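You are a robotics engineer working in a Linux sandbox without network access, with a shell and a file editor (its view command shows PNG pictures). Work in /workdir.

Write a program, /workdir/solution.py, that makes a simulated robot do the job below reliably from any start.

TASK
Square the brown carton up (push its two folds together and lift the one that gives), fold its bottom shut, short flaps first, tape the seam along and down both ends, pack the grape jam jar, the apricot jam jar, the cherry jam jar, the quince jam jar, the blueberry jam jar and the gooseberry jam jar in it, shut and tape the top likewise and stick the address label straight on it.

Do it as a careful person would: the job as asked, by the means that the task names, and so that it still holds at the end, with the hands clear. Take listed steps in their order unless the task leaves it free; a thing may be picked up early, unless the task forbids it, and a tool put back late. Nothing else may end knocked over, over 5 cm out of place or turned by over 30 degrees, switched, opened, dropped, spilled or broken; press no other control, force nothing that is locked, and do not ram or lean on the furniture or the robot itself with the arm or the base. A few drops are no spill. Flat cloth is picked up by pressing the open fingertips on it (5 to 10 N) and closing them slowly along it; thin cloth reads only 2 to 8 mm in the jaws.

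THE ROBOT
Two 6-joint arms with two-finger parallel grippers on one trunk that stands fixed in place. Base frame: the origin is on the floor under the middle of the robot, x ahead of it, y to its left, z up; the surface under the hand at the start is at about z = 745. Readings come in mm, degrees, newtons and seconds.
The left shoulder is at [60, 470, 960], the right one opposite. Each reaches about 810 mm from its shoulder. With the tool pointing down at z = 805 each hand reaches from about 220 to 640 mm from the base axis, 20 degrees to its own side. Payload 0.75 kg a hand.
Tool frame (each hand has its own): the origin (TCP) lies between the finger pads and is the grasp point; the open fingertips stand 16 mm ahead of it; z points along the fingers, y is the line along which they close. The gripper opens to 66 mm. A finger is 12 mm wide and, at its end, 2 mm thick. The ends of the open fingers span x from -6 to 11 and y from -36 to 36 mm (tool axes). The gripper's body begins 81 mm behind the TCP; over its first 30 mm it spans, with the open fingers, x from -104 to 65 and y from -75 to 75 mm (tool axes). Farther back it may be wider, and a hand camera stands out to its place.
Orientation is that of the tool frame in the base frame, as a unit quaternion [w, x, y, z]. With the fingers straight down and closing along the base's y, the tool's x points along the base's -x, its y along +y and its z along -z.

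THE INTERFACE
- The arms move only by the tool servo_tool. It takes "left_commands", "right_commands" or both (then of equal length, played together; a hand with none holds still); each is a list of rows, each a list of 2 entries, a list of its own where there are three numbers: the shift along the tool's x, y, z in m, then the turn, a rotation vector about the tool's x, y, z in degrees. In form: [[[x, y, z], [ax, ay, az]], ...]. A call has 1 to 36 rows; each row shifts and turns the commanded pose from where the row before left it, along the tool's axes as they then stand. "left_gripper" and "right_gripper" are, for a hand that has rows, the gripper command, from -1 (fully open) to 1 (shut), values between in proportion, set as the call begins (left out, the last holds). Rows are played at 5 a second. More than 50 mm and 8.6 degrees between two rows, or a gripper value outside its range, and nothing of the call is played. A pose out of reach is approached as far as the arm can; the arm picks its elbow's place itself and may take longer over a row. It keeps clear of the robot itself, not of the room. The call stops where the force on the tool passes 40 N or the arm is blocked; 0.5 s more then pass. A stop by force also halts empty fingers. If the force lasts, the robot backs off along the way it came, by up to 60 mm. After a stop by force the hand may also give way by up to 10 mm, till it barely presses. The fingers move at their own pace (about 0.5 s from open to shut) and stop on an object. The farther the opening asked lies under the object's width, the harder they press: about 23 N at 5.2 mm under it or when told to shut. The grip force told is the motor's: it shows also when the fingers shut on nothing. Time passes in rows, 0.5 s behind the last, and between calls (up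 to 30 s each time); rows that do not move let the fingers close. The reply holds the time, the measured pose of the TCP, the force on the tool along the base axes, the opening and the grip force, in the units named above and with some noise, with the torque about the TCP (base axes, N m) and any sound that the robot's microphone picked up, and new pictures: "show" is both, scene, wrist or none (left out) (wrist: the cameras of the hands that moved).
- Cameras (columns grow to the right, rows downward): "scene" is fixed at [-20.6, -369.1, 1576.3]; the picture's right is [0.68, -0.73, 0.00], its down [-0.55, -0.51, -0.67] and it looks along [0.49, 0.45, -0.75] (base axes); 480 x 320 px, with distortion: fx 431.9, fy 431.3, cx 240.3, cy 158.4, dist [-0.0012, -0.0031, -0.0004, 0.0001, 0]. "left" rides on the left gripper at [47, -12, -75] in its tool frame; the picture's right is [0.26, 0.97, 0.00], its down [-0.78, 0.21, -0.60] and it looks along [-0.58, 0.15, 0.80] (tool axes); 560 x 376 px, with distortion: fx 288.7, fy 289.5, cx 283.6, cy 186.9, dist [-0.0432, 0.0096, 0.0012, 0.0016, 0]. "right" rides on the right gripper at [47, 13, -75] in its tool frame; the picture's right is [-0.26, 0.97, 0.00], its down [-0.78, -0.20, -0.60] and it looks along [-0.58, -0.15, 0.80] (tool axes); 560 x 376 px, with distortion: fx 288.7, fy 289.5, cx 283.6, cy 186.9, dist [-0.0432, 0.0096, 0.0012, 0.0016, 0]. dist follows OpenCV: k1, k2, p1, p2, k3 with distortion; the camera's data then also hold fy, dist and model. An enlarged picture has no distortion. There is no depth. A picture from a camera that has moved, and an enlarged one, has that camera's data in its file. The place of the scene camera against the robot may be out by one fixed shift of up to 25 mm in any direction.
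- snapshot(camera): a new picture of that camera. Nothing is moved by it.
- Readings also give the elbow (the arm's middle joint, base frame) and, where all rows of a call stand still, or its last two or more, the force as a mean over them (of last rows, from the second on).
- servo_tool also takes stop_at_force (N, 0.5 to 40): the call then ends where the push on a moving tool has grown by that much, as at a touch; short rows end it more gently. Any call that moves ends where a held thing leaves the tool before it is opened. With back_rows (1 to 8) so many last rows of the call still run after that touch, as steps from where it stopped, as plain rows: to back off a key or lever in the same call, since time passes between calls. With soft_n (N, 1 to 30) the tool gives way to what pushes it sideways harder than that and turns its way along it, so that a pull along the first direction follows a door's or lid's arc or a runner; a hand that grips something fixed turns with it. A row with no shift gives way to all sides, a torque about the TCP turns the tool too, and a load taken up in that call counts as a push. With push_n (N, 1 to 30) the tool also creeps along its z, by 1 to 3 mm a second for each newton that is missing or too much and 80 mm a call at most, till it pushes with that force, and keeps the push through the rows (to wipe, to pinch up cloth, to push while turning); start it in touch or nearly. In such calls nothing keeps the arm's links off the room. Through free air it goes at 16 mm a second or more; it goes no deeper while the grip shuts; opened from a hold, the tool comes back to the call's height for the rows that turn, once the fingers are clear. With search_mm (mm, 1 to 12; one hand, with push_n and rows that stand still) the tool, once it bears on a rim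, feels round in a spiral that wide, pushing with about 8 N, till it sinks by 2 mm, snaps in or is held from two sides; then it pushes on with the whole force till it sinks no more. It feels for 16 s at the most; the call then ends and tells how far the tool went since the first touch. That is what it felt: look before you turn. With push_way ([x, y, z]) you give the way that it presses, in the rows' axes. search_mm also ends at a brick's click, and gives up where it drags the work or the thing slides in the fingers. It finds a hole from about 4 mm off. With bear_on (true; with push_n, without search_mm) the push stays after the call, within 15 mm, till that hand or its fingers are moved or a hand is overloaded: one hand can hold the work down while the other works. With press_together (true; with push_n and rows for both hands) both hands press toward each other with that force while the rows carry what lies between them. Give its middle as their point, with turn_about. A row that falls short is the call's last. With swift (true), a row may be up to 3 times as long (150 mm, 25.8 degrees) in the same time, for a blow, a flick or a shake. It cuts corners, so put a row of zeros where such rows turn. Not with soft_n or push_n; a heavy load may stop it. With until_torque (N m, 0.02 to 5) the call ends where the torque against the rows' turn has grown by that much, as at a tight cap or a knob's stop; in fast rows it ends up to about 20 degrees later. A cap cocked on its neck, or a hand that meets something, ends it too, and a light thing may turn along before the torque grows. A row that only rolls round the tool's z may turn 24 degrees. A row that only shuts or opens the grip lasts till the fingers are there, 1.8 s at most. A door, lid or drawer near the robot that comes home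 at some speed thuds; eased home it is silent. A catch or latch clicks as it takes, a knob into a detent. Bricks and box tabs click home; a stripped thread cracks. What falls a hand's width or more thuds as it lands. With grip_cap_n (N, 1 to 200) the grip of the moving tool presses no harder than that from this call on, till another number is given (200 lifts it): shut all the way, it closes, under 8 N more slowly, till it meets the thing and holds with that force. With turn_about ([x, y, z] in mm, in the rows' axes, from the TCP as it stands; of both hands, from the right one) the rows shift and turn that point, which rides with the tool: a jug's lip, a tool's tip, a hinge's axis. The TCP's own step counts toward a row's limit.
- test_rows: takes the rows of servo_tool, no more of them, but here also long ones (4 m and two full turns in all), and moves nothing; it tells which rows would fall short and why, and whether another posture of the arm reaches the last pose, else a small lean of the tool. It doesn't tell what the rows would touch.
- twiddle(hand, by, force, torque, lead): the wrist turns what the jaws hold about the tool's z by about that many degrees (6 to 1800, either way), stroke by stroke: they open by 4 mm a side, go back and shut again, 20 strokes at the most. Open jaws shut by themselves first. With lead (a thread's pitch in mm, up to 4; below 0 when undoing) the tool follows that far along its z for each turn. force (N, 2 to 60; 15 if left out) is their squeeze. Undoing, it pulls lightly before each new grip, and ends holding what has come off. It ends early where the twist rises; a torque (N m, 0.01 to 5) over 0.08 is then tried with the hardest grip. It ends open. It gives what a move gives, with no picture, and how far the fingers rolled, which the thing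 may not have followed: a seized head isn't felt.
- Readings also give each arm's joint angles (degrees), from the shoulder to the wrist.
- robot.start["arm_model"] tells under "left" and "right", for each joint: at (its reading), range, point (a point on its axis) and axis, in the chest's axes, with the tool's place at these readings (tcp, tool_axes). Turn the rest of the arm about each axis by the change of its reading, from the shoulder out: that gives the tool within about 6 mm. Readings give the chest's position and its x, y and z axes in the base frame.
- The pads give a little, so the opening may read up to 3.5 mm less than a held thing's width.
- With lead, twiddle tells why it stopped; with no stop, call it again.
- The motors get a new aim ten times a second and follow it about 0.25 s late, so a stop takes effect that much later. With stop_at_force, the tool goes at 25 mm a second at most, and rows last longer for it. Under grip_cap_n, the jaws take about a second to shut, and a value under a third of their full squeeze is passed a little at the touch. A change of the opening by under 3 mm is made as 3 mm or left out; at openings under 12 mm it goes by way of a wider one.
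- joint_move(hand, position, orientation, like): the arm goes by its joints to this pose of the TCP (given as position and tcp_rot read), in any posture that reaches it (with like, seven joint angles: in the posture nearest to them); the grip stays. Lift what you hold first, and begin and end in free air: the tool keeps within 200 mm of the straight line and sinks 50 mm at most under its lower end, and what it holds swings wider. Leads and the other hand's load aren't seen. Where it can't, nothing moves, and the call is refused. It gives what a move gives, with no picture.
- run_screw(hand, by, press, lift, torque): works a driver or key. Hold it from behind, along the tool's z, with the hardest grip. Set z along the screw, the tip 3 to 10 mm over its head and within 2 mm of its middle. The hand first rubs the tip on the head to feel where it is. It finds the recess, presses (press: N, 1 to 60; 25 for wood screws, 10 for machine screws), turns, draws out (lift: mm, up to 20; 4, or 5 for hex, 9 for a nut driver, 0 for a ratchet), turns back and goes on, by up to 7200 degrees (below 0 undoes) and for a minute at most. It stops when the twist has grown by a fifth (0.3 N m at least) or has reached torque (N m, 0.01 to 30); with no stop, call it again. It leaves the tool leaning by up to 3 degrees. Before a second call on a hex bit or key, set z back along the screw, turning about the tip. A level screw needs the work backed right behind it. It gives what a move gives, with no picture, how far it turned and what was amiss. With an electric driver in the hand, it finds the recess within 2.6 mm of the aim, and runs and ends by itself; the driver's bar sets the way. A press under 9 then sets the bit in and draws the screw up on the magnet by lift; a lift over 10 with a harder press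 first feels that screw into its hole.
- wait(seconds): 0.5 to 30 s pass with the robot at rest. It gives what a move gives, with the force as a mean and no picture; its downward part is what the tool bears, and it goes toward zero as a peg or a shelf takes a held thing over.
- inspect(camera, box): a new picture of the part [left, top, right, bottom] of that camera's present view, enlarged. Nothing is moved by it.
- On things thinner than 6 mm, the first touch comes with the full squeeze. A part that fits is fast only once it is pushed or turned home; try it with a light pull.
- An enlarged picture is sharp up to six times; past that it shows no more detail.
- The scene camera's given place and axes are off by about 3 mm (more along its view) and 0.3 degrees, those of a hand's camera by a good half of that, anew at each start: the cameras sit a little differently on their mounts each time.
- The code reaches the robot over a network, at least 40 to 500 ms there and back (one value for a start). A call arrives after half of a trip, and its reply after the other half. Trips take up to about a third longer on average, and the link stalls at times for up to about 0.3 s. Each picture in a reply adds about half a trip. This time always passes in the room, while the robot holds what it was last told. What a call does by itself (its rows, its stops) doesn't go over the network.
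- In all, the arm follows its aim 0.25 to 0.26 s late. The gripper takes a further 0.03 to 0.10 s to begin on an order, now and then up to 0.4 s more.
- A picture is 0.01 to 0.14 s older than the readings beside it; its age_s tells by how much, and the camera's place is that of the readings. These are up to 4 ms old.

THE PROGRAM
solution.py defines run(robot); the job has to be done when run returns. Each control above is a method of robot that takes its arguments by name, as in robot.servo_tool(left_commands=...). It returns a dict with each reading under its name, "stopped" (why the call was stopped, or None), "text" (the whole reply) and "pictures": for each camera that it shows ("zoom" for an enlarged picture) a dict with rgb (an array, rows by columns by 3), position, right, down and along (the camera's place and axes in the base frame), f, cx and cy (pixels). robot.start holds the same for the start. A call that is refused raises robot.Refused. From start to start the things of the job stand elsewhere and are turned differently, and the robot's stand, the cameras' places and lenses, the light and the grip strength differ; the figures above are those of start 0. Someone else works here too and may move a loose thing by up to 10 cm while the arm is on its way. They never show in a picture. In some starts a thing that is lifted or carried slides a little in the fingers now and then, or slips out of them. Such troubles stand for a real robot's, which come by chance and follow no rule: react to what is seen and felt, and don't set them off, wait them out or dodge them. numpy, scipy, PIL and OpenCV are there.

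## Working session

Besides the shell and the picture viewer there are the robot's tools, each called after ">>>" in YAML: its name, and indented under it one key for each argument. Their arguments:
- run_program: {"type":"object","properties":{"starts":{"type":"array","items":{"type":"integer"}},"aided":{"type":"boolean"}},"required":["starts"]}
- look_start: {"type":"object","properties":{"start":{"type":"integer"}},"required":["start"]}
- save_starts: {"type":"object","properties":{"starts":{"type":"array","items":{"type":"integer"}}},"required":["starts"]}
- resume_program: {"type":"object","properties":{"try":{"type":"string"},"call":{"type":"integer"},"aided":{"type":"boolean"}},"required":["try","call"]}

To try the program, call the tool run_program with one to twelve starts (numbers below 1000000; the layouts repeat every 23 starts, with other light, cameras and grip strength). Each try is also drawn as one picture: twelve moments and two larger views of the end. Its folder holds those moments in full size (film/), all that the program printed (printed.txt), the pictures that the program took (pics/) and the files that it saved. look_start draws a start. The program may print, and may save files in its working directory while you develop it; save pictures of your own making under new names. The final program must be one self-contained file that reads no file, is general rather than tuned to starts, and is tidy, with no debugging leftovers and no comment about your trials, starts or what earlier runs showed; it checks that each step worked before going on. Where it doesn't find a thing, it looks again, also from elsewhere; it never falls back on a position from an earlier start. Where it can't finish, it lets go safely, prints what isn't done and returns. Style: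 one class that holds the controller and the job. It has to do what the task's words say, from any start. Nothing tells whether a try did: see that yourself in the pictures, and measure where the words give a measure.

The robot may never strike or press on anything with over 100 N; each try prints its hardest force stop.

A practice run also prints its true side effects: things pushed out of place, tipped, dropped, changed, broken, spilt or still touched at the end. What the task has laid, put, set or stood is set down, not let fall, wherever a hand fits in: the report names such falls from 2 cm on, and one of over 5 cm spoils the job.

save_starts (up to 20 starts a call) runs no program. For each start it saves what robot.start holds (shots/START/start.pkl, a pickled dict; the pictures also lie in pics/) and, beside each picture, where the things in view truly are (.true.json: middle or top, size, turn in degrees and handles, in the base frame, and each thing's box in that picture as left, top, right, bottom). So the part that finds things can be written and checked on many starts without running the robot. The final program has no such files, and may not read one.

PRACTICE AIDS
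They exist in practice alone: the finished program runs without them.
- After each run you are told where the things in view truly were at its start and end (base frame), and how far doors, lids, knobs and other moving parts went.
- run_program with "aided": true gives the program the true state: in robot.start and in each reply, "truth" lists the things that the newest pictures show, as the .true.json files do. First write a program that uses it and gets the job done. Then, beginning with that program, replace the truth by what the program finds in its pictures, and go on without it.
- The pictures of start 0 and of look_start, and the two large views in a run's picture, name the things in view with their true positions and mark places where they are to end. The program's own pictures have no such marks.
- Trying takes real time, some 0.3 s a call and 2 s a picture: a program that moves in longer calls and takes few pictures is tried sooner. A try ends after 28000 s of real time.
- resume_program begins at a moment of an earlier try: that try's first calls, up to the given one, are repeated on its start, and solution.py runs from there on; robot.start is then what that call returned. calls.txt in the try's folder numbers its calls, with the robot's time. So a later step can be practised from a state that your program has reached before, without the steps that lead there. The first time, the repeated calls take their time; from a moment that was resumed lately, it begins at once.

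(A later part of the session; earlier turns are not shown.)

View /workdir/runs/120_start57/film.png

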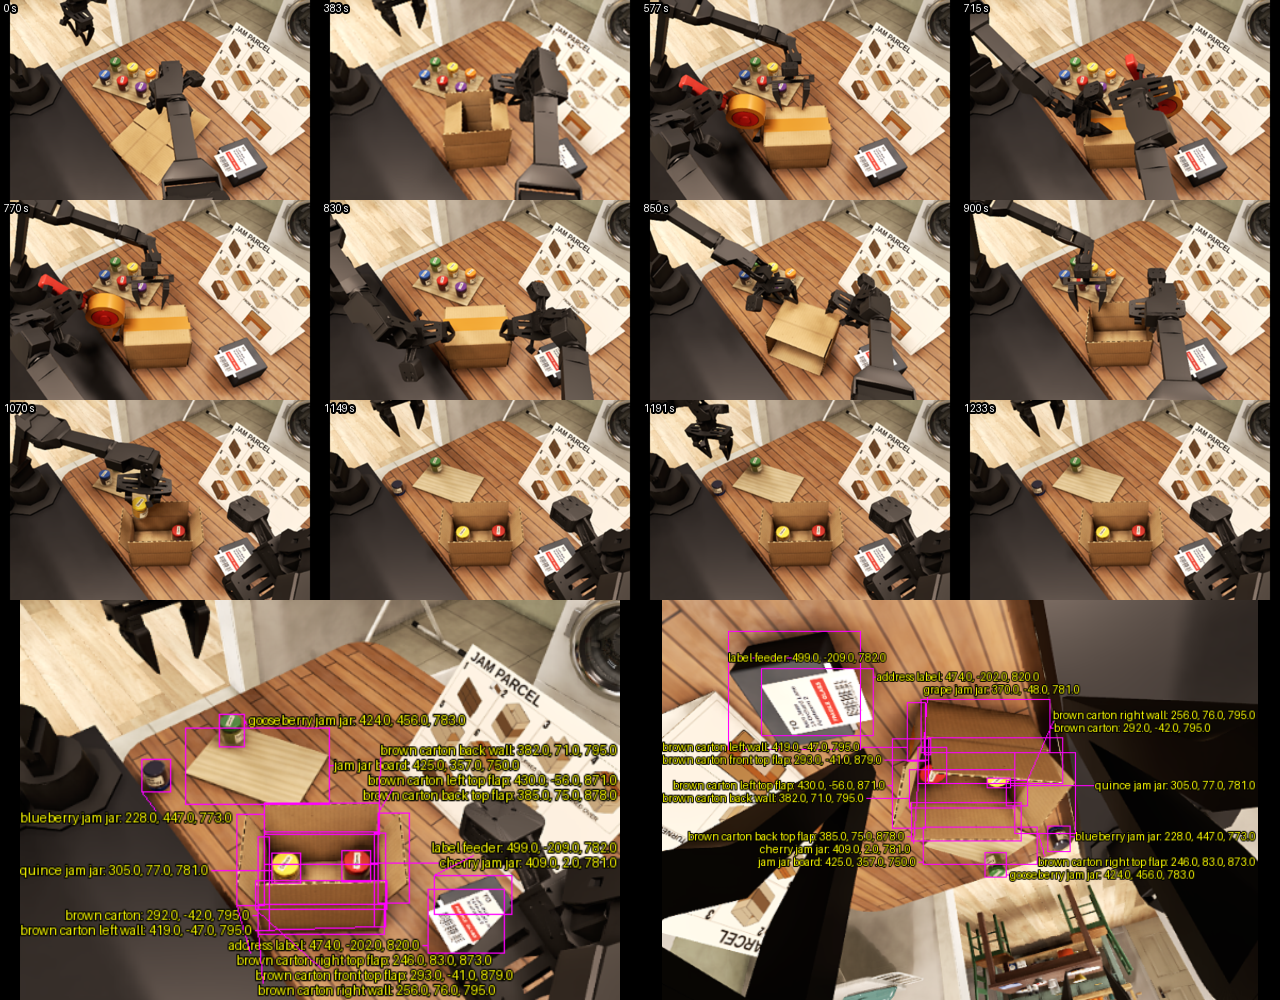

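```bash
cd /workdir && wc -l p*.py dev2.py && cat p5_job.py | sed -n 1,420p
```

```text
   524 p1_geo.py
    91 p2_img.py
   275 p2b_fit.py
   296 p3_ctl.py
   180 p4_vis.py
   919 p5_job.py
    18 probe.py
   163 dev2.py
  2466 total

    # ------------------------------------------------------------------ setting the carton up

    def site(self, points, x, y, enough=40):
        """How good the best place near this one is, where the points that belong to it keep clear of everything, and it."""
        places = [(x + dx, y + dy) for dx in range(-10, 21, 5) for dy in range(-120, 36, 5)]
        return max((min(gaps(points(place), self.fixed()).min(), enough) - 0.2 * np.linalg.norm(place - vec(x, y)), place)
                   for place in places)

    def at_work(self, state):
        """The carton upright where both hands have room to work on it, and the right arm can run the gun along it."""
        def placed(place):
            return changed(state, place, WORK_YAW + place[1] / 10, 0)

        def points(place):
            return np.r_[outline(placed(place)), skin([block((-135, -32, 0), (140, 32, 60), *carton_pose(placed(place)))])]

        return placed(self.site(points, 335, 10, 14)[1])

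    def opening(self, state):
        """The hand that hooks the flat in this state, its poses and the pinning hand's, and how well all that suits."""
        value, side = gaps(outline(state), self.fixed()).min() + 4, 1 if state[1] > 0 else -1
        if value < 0:
            return None, None, None, value - 50
        hooks, pins = HANDS[::side]
        hook, hook_room = self.choose(hooks, partial(hooking, side), product((-35, -15), (45, 55, 65)),
                                      [(state, 0, 10), (state, 0), (state, 40), (state, 90)])
        rising = block((-170, -112, 70), (170, 112, 140), ground(state)[0], rot(EZ, state[2]))
        pin, pin_room = self.choose(pins, partial(pinning, side, state),
                                    product((47, 44, 41, 37), (0, -10, 10, -20, 20, -30, 30, 45), (1, -1)),
                                    [(145, 30), (140, 0), (104, 0)], self.fixed() + [rising], 0)
        return side, hook, pin, min(value, hook_room, pin_room)

    def lay_out(self):
        """Slide the flat to where both hands can work on it, its folds near and far."""
        def score(state):
            value = self.opening(state)[-1]
            return min(value, self.standing_up(changed(state, skew=39), upright)[1]) if value > -15 else value

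        upright = self.standing(39)
        places = [changed(self.box, vec(x, side * y) + 170 * heading(side * yaw)[:2], side * yaw)
                  for x, y, yaw, side in product((198, 212), range(15, 96, 10), (0, 5, 10, 15), (1, -1))]
        places.sort(key=lambda state: abs(abs(state[1]) - 55) + 3 * abs(abs(state[2]) - 4) + abs(state[0] - 368)
                    + 0.3 * abs(state[1] - self.box[1]))
        goal, value = best(places, score, enough=8)
        self.note("GOAL", goal[:3], round(value))
        for slides in range(7):
            room = score(self.box) if abs(wrap(self.box[2])) < 20 else -99
            if room > min(3, value - 3) - 1.5 * slides or not self.slide(goal) and room > -8:
                return
        raise RuntimeError("the flat carton won't slide into place")

    def way_to_slide(self, goal):
        """Search for a way to slide the flat to the goal; gives the first grip on it and the states that it passes."""
        start, cell = self.box, vec(14, 14, 8)
        target = np.r_[goal[:2] - start[:2], wrap(goal[2] - start[2])] / cell
        grips = [(facing, left, right) for facing in (0, 90, 180, 270) for left in range(-70, 136, 34)
                 for right in (left, left - 34, left + 34) if max(abs(left), abs(right)) < (136 if facing % 180 else 75)]

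        def state(node):
            return start + np.r_[cell * node, np.zeros(10)]

        @cache
        def free(node):
            return gaps(outline(state(node)), self.fixed()).min()

        @cache
        def fits(node, hand, facing, along):
            return best((-1, 1), lambda roll: self.suits(hand, [squeezing(hand, facing, along, roll, state(node), 6)])[0])[1]

        def room(node, grip):
            if free(node) < min(3, free((0, 0, 0))) or sin(state(node)[2] + grip[0]) < 0.1:
                return -99
            return min(max(free(node), 0), *[fits(node, hand, grip[0], along) for hand, along in zip(HANDS, grip[1:])])

        queue, seen = [(0, 0, (((0, 0, 0), grip),)) for grip in grips], set()
        while queue and len(seen) < 30000:
            _, cost, way = heappop(queue)
            node, grip = way[-1]
            if way[-1] in seen or seen.add(way[-1]) or room(node, grip) < -4:
                continue
            if abs(node - target).max() <= 0.5:
                leg = [state(node) for node, _ in takewhile(lambda part: part[1] == way[0][1], way)]
                self.note("WAY", len(seen), round(cost), [(state(n)[:3].round().tolist(), g) for (n, g), (_, h) in zip(way, way[1:] + ((0, 0),)) if g != h])
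                return way[0][1], leg[1:] + [goal] * (len(leg) == len(way))
            cost += max(0, 8 - room(node, grip)) / 3 + abs(grip[1] - grip[2]) / 200
            moves = [(tuple(a + b for a, b in zip(node, by)), grip, np.linalg.norm(by))
                     for by in product((-1, 0, 1), repeat=3)]
            for near, other, length in moves + [(node, other, 6) for other in grips if node != (0, 0, 0)]:
                heappush(queue, (cost + length + 3 * np.linalg.norm(near - target), cost + length, (*way, (near, other))))
        return None, []

    def slide(self, goal):
        """Squeeze the flat between both hands, and slide it as far toward the goal as one grip allows, if any does."""
        start, (grip, path) = self.box, self.way_to_slide(goal)
        for count in range(len(path), 0, -1):
            path = path[:count]
            found = [self.choose(hand, partial(squeezing, hand, grip[0], along), [(-1,), (1,)],
                                 [(state, 6) for state in (start, *path)]) for hand, along in zip(HANDS, grip[1:])]
            if min(value for _, value in found) > -6:
                break
        else:
            self.find_carton()
            return False
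        hands = {hand: maker for hand, (maker, _) in zip(HANDS, found)}
        self.go_both(hands, [(start, 10, 40), (path[-1],)])
        self.confirm()

        def squeeze(state, force):
            return {hand: SIDE[hand] * force * heading(state[2] + grip[0]) for hand in HANDS}

        self.move_both(hands, (start, 9, 12), (start, 9), grip=66, step=8)
        self.move_both(hands, (start, -2), step=2, pushes=squeeze(start, 7))
        self.move_both(hands, *[(state, -2) for state in path], step=8, pushes=squeeze(path[-1], 7))
        self.move_both(hands, (path[-1], 8), step=3, pushes=squeeze(start, 0))
        self.move_both(hands, (path[-1], 15, 50))
        self.find_carton(path[-1], start)
        return True

    def open_up(self):
        """Pin the flat's lower side down, push the far fold against the pin and lift it."""
        self.lay_out()
        flat, (_, u, v) = self.box, ground(self.box)
        side, hooking_at, pin = self.opening(flat)[:3]
        (hooks, pins), pull, hook = HANDS[::side], unit(u + 0.28 * side * v), partial(hooking_at, flat)
        self.go(pins, pin(145, 30), pin(104, 0))
        self.go(hooks, moved(hook(0, 10), 40 * EZ), hook(90))
        self.confirm()
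        self.move(pins, pin(140, 8), grip=0)
        self.move(pins, pin(140, -7), step=2)
        level = self.lag(pins)[2] - 7
        self.note("table", round(level, 1))
        self.move(pins, pin(140, level + 5.5), pin(126, level + 5.5), step=2)
        self.settle(pins, 1)
        self.move(pins, pin(114, level + 5.5), pin(111, level + 3), pin(108, level - 1), step=2)
        self.note("landed", round(self.lag(pins)[2] - 1, 1))
        self.move(pins, pin(108, level + 2), push=-10 * EZ)
        hook = partial(hooking_at, self.confirm(hooks))
        self.move(hooks, moved(hook(0, 10), 12 * EZ), hook(0, 10), step=4, grip=66)
        self.move(hooks, hook(0), step=3, push=-4 * pull)
        self.move(hooks, hook(6), hook(12), step=4)
        self.note_state()
        self.move(pins, pin(104, level + 2), step=3, push=4 * side * v - 10 * EZ)
        self.play({hand: [self.aim(hand)] * 3 for hand in HANDS}, pushes={pins: 5 * pull - 25 * EZ, hooks: -10 * pull})
        self.move(hooks, hook(18, 0, 136), hook(25, 0, 136), step=4)
        self.note_state()
        self.move(hooks, *[hook(angle, 3, 130) for angle in range(30, 91, 5)], step=12)
        self.note_state()
        self.move(hooks, *[hook(angle, 3, 130) for angle in range(85, 34, -5)], hook(35, 25), step=15, push=0 * EZ)
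        self.move(pins, pin(104, level + 10), pin(145, 30), push=0 * EZ)
        self.find_carton(changed(flat, flat[:2] - 15 * u[:2], skew=39), flat)
        if self.box[4] < 20:
            raise RuntimeError("the carton stays flat")

    def standing(self, skew):
        """The tube upright with its folds left and right, where it has room to swing as it lands and to be squeezed."""
        def sited(line):
            tube, *squeezed = [carton(0, 0, line - diagonal(angle)[1], 0, angle) for angle in (skew, 90, 135)]
            points = outline(*squeezed, *[changed(tube, swing * ground(tube)[2][:2]) for swing in (-35, 0, 35)])
            value, place = self.site(lambda place: points + vec(*place, 0), 345, 40, 30)
            return value - 0.3 * abs(line - 90), changed(tube, place)

        return max(map(sited, (90, 80, 100, 72)), key=lambda found: found[0])[1]

    def standing_up(self, lying, end):
        """The right hand's poses that stand the lying tube up, and how well they suit."""
        option, value = best(product((-65, -80), (0, -15, 15), (25, 35), (1, -1)),
                             lambda o: self.suits("right", carrying(lying, end, 90, 2, *o))[0])
        return option and carrying(lying, end, 90, 2, *option), value

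    def pinch(self, hand):
        if not 0.8 < self.grip(hand, 0) < 9:
            raise RuntimeError("the jaws missed the flap")

    def carry(self, hand, poses, end):
        """Take the carton by a flap and set it down in another state."""
        if not poses:
            raise RuntimeError(f"the {hand} hand can't reach the flap")
        self.go(hand, *poses)
        self.confirm()
        self.move(hand, poses[1], step=15, grip=66)
        self.pinch(hand)
        self.way_back[hand] = partial(self.retrace, hand, poses[1:-1])
        self.move(hand, *poses[2:-2])
        self.move(hand, poses[-2], step=3)
        if self.lag(hand)[2] > 9:
            raise RuntimeError("the carton has come down on something")
        self.release(hand)
        self.note_state()
        self.grip(hand, 30)
        self.move(hand, poses[-1])
        self.find_carton(end, self.box)

    def turn_to(self, place, yaw):
        """Lift the upright carton a little by a long flap, and set it down at this place and yaw, or halfway there."""
        start = self.box
        turns = sorted((wrap(yaw - start[2]), wrap(yaw + 180 - start[2])), key=abs)
        options = [(hand, changed(start, place, start[2] + share * turn), 35, flap, along, lean, 0, roll)
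                   for share in (1, 0.5) for turn in turns if abs(turn) < 125 for lean in (0, 15, -15)
                   for along in (0, -40, 40) for hand in HANDS for flap in (2, 0) for roll in (1, -1)]
        (hand, *option), _ = best(options, lambda o: self.suits(o[0], carrying(start, *o[1:]))[0], 6)
        self.note("TURN", hand, option[0][:3], option[1:], round(_))
        self.carry(hand, carrying(start, *option), option[0])

    def square_up(self):
        """Squeeze the two folds toward each other, farther each time, until the tube springs back square."""
        def room(hand):
            poses = [cradling(hand, self.box, *key) for key in ((self.box[4], 70), (self.box[4],), (150,))]
            return self.suits(hand, poses)[0]

        def jaws(skew):
            """A sharp fold would jam deep in wide jaws."""
            return np.interp(skew, (25, 45, 75), (12, 16, 26))

        farthest = 142
        for _ in range(6):
            tube, skew = self.box, self.box[4]
            if skew > 85:
                return
            if abs(fold_line(tube) - 90) > 25 or min(map(room, HANDS)) < -5:
                upright = self.standing(skew)
                self.turn_to(upright[:2], upright[2])
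                continue
            hands = {hand: partial(cradling, hand, tube) for hand in HANDS}
            self.go_both(hands, [(skew, 70), (skew,), (150,)])
            self.confirm()
            self.move_both(hands, (skew, 8), grip=60, step=15)
            self.move_both(hands, (skew, 5), grip=26)
            self.move_both(hands, (skew, 2, jaws(skew)), step=5)
            stages = [skew, *[angle for angle in (55, 80) if angle > skew + 8], farthest]
            for first, last in zip(stages, stages[1:]):
                self.move_both(hands, (first, 0, jaws(first)), (first, -2, jaws(first)), grip=jaws(first), step=4)
                self.move_both(hands, *[(angle, -4, jaws(first)) for angle in np.linspace(first, last, 7)[1:]], step=10)
            self.note_state()
            self.call("wait", seconds=6)
            self.move_both(hands, *[(angle,) for angle in np.linspace(farthest, 80, 7)], (80, 40), step=10)
            self.find_carton(changed(tube, yaw=tube[2] + diagonal(skew)[1] - diagonal(90)[1], skew=90), tube)
            farthest += 5 * (self.box[4] > 65)
        raise RuntimeError("the carton won't stay square")

    def clasp(self, hands, path, steps):
        """Take the carton between both hands by its end walls, and let it go again; the path's keys are for `tipping`."""
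        self.go_both(hands, path)
        self.confirm()
        legs = [(path[1:2], 12, 0), (path[2:3], 2, 7), *[(path[a:b], step, 7) for a, b, step in steps],
                (path[-2:-1], 1, 0), (path[-1:], 12, 0)]
        for keys, step, force in legs:
            self.move_both(hands, *keys, step=step, grip=66,
                           pushes={hand: -SIDE[hand] * force * heading(keys[0][1]) for hand in HANDS})
            self.note_state()

    def shove(self, place, yaw):
        """Slide the upright carton between both hands to this place and yaw, or part of the way."""
        M = self.upright()[0] + 10 * EZ
        way = np.r_[place - M[:2], 0, wrap(yaw - self.box[2])]

        def keys(share, swing):
            points = [(M + t * way[:3], self.box[2] + t * way[3], swing) for t in np.linspace(0, share, 5)]
            (start, *first), (end, *last) = points[0], points[-1]
            return [(start + 40 * EZ, *first, 35), (start, *first, 8), *[(*point, 0) for point in points],
                    (end, *last, 5), (end + 40 * EZ, *last, 35)]

        def planned(*option):
            return {hand: self.choose(hand, partial(tipping, hand), [(1,), (-1,)], keys(*option)) for hand in HANDS}

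        option, value = best(product((1, 0.5), (0, -20, 20, -40, 40)),
                             lambda option: min(found[1] for found in planned(*option).values()), 3)
        self.note("SHOVE", way, option, round(value))
        if value < -8:
            raise RuntimeError("the hands have no room round the carton")
        self.clasp({hand: found[0] for hand, found in planned(*option).items()}, keys(*option), [(3, 7, 5)])
        self.find_carton(changed(self.box, M[:2] + option[0] * way[:2], self.box[2] + option[0] * way[3]), self.box)

    def centre(self, loaded=False, slack=1.7):
        """Bring the upright carton to where both hands and the tape gun have room."""
        for _ in range(3):
            goal, light = self.at_work(self.box), not loaded and max(self.box[5], self.box[7]) < 15
            off = max(np.linalg.norm(self.box[:2] - goal[:2]) / 11, abs(wrap(2 * (self.box[2] - goal[2]))) / 4)
            if off < slack:
                return
            (self.turn_to if light else self.shove)(goal[:2], goal[2])

    def set_up(self):
        """From whatever state the flat carton has got to, make it a square tube that stands on its flaps."""
        if self.box[4] < 20:
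            self.open_up()
        if self.box[3] > 45:
            upright = self.standing(self.box[4])
            poses, value = self.standing_up(self.box, upright)
            self.note("STAND", upright[:3], round(value))
            self.carry("right", poses if value > -8 else None, upright)
        if self.box[3] > 45:
            raise RuntimeError("the carton doesn't stand")
        self.square_up()
        self.centre(slack=1)

    # ------------------------------------------------------------------ flaps

    def upright(self):
        """The upright carton's middle, and the ways along it (away from the robot) and across it."""
        if abs(wrap(self.box[2] - WORK_YAW)) > 90:
            self.box = np.r_[self.box[:2], wrap(self.box[2] + 180), self.box[3:5],
                             np.roll(self.box[5:].reshape(2, 4), 2, 1).ravel()]
        return carton_pose(self.box)[0], *ground(self.box)[1:]

    def roll_flap(self, flap, farthest, rest):
        """Take a flap in the jaws, roll it to an angle and let it go at another; unlike a push, that shifts nothing."""
        self.upright()
        first, blocks = self.box[5 + flap], self.fixed() + plates(self.box)[5 - flap % 2:8:2]

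        def rolling(hand, along, lean, roll, angle, back=0):
            return backed(pinching(self.box, flap, angle, 25, along, lean, roll), back)

        def score(option):
            poses = [rolling(*option, *key) for key in ((first, 70), (first,), ((first + farthest) / 2,), (farthest,))]
            return self.suits(option[0], poses, blocks, 30)[0]

        option, value = best(product(HANDS[::1 if flap > 1 else -1], (0, 15, -15), (0, 10, -10, 20, -20), (1, -1)), score, 6)
        self.note("ROLL", option, round(value))
        hand, roll = option[0], partial(rolling, *option)
        self.go(hand, roll(first, 70), roll(farthest))
        self.confirm()
        self.move(hand, roll(first), step=15, grip=44)
        self.pinch(hand)
        self.move(hand, *map(roll, np.linspace(first, farthest, 10)), push=-6 * EZ)
        self.note_state()
        self.move(hand, *map(roll, np.linspace(farthest, rest, 4)[1:]), push=0 * EZ)
        self.grip(hand, 30)
        self.move(hand, roll(rest - 2, 75))
        self.find_carton(changed(self.box, upper=np.where(np.arange(4) == flap, rest, self.box[5:9])))

    def crease_short_flaps(self, deepest):
        """Fold each short flap in beyond level while the other hand backs the carton, and let it spring back."""
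        for flap in (0, 2, 1, 3):
            self.upright()
            if flap % 2 == 0 and self.box[5 + flap] > 18:
                self.roll_flap(flap, -35, -10)
            if flap % 2 and self.box[5 + flap] < 15:
                self.roll_flap(flap, 48, 24)
        M, u, _ = self.upright()
        first = {"left": self.box[8], "right": self.box[6]}
        options = list(product((20, 30), (0, 10, -10, 20, -20, 30, -30), (1, -1)))
        hands = {hand: self.plan(hand, partial(folding, M, -SIDE[hand] * u, False, 44, 0), options,
                                 [(first[hand], 95, 18), (0, 15), (45, 50), (90, 50), (deepest, 50)]) for hand in HANDS}
        for hand in HANDS:
            self.go(hand, hands[hand](first[hand], 95, 18), hands[hand](90, 50))
        self.confirm()
        self.play({hand: line(self.aim(hand), [hands[hand](first[hand], 55, out) for out in (18, 4)], 12)
                   for hand in HANDS}, dict.fromkeys(HANDS, 44))
        for hand in HANDS:
            sweep = [hands[hand](angle, 54) for angle in np.linspace(first[hand], deepest, 9)]
            self.move(hand, *sweep, *sweep[:1:-1], step=12)
        self.move_both(hands, (20, 95, 10))
        self.find_carton(changed(self.box, upper=(self.box[5], 55, self.box[7], 55)))
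        if min(self.box[6], self.box[8]) < 30:
            raise RuntimeError("a short flap stays up")

    def hold_short_flaps(self):
        """The open right hand holds both short flaps down, one under each finger; returns its pose over them."""
        M, u, v = self.upright()
        left = partial(folding, M, u, False, 0, 20, 35, 0, 1)
        right = partial(folding, M, -u, False, 66, 15, 0, -14, -1)
        self.go("left", left(20, 85), left(90, 42))
        self.go("right", right(30, 90), right(92, 66), moved(right(92, 67), 60 * EZ))
        self.confirm()
        self.move("left", left(45, 50), left(70, 44), left(93, 42), step=12, grip=0)
        self.move("right", right(35, 55), right(45, 52), right(70, 52), right(92, 54), step=12, grip=66)
        self.move("right", moved(right(92, 69), -3 * EZ), step=5, push=-6 * EZ - 2 * u)
        goal = self.aim("right")
        for _ in range(3):
            short = (self.measured("right")[0] - goal[0]) @ u
            if short > 2:
                self.shift("right", -0.8 * short * u, step=3)
        self.move("left", left(70, 44), left(45, 50), left(10, 95, 10), step=12)
        self.box = changed(self.box, upper=(self.box[5], 90, self.box[7], 90))
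        self.note_state()
        return moved(right(92, 67), 70 * EZ)

    def start_long_flap(self, empty):
        """The left hand folds its long flap over the short ones; gives the poses by which it lets go again.

        The empty carton would slide away from a push, so there the jaws take the flap and roll it.
        """
        (M, _, v), beside = self.upright(), self.fixed() + self.other_arm("left")
        if empty:
            roll = self.plan("left", lambda along, lean, roll, angle: pinching(self.box, 2, angle, 16, along, lean, roll),
                             product((-70, -55), (55, 45), (1, -1)), [(0,), (25,), (45,)], beside)
            self.go("left", backed(roll(0), 70), roll(65))
            self.move("left", roll(0), step=15, grip=40)
            self.pinch("left")
            self.move("left", *map(roll, range(5, 46, 5)), push=-8 * EZ)
            return [roll(55), roll(65)], [roll(55), roll(45), roll(35)], backed(roll(30), 70)
        push = self.plan("left", partial(creeping, M, -v), product((-60, -75), (50, 35, 65), (-1, 1)),
                         [(0, 95, 25), (0, 58), (48, 52), (65, 52)], beside, 0)
        self.go("left", push(0, 95, 25), push(65, 52))
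        self.move("left", push(0, 62, 20), step=12, grip=0)
        self.move("left", *[push(angle, 60) for angle in (0, 8, 15, 22, 30)], push(40, 55), push(48, 52), step=8)
        return [push(65, 52)], [push(45, 55), push(25, 60)], push(10, 95, 10)

    def shut_flaps(self, empty):
        """Shut the upper flaps, short ones first; the left hand ends astride the seam and holds them."""
        fresh = (self.box[5:9] < (25, 45, 25, 45)).any()
        if fresh:
            self.crease_short_flaps(115 if empty else 106)
            above = self.hold_short_flaps()
            onward, back, away = self.start_long_flap(empty)
            self.note("LONG", self.lag("left"), self.last["left_gripper_width"])
            if np.linalg.norm(self.lag("left")) > 16 or self.last["left_gripper_width"] > 10:
                raise RuntimeError("a short flap is in the long one's way")
            self.move("right", above, step=12, push=0 * EZ)
            self.move("left", *onward, step=8, push=-12 * EZ * empty)
            self.box = changed(self.box, upper=(self.box[5], 90, 65, 90))
            self.note_state()
        M, u, v = self.upright()

        def pushing(middle, side, roll, angle, radius, out=0):
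            return folding(M, v, True, 0, np.interp(angle, (60, 90), (middle, -45)), 30, side, roll, angle, radius, out)

        right = self.plan("right", pushing, product((15, 0, -15), (0, 10, -10, 20, -20, 30, -30), (-1, 1)),
                          [(0, 95, 30), (0, 50), (45, 50), (90, 50)], self.fixed() + self.other_arm("right"), 0)
```

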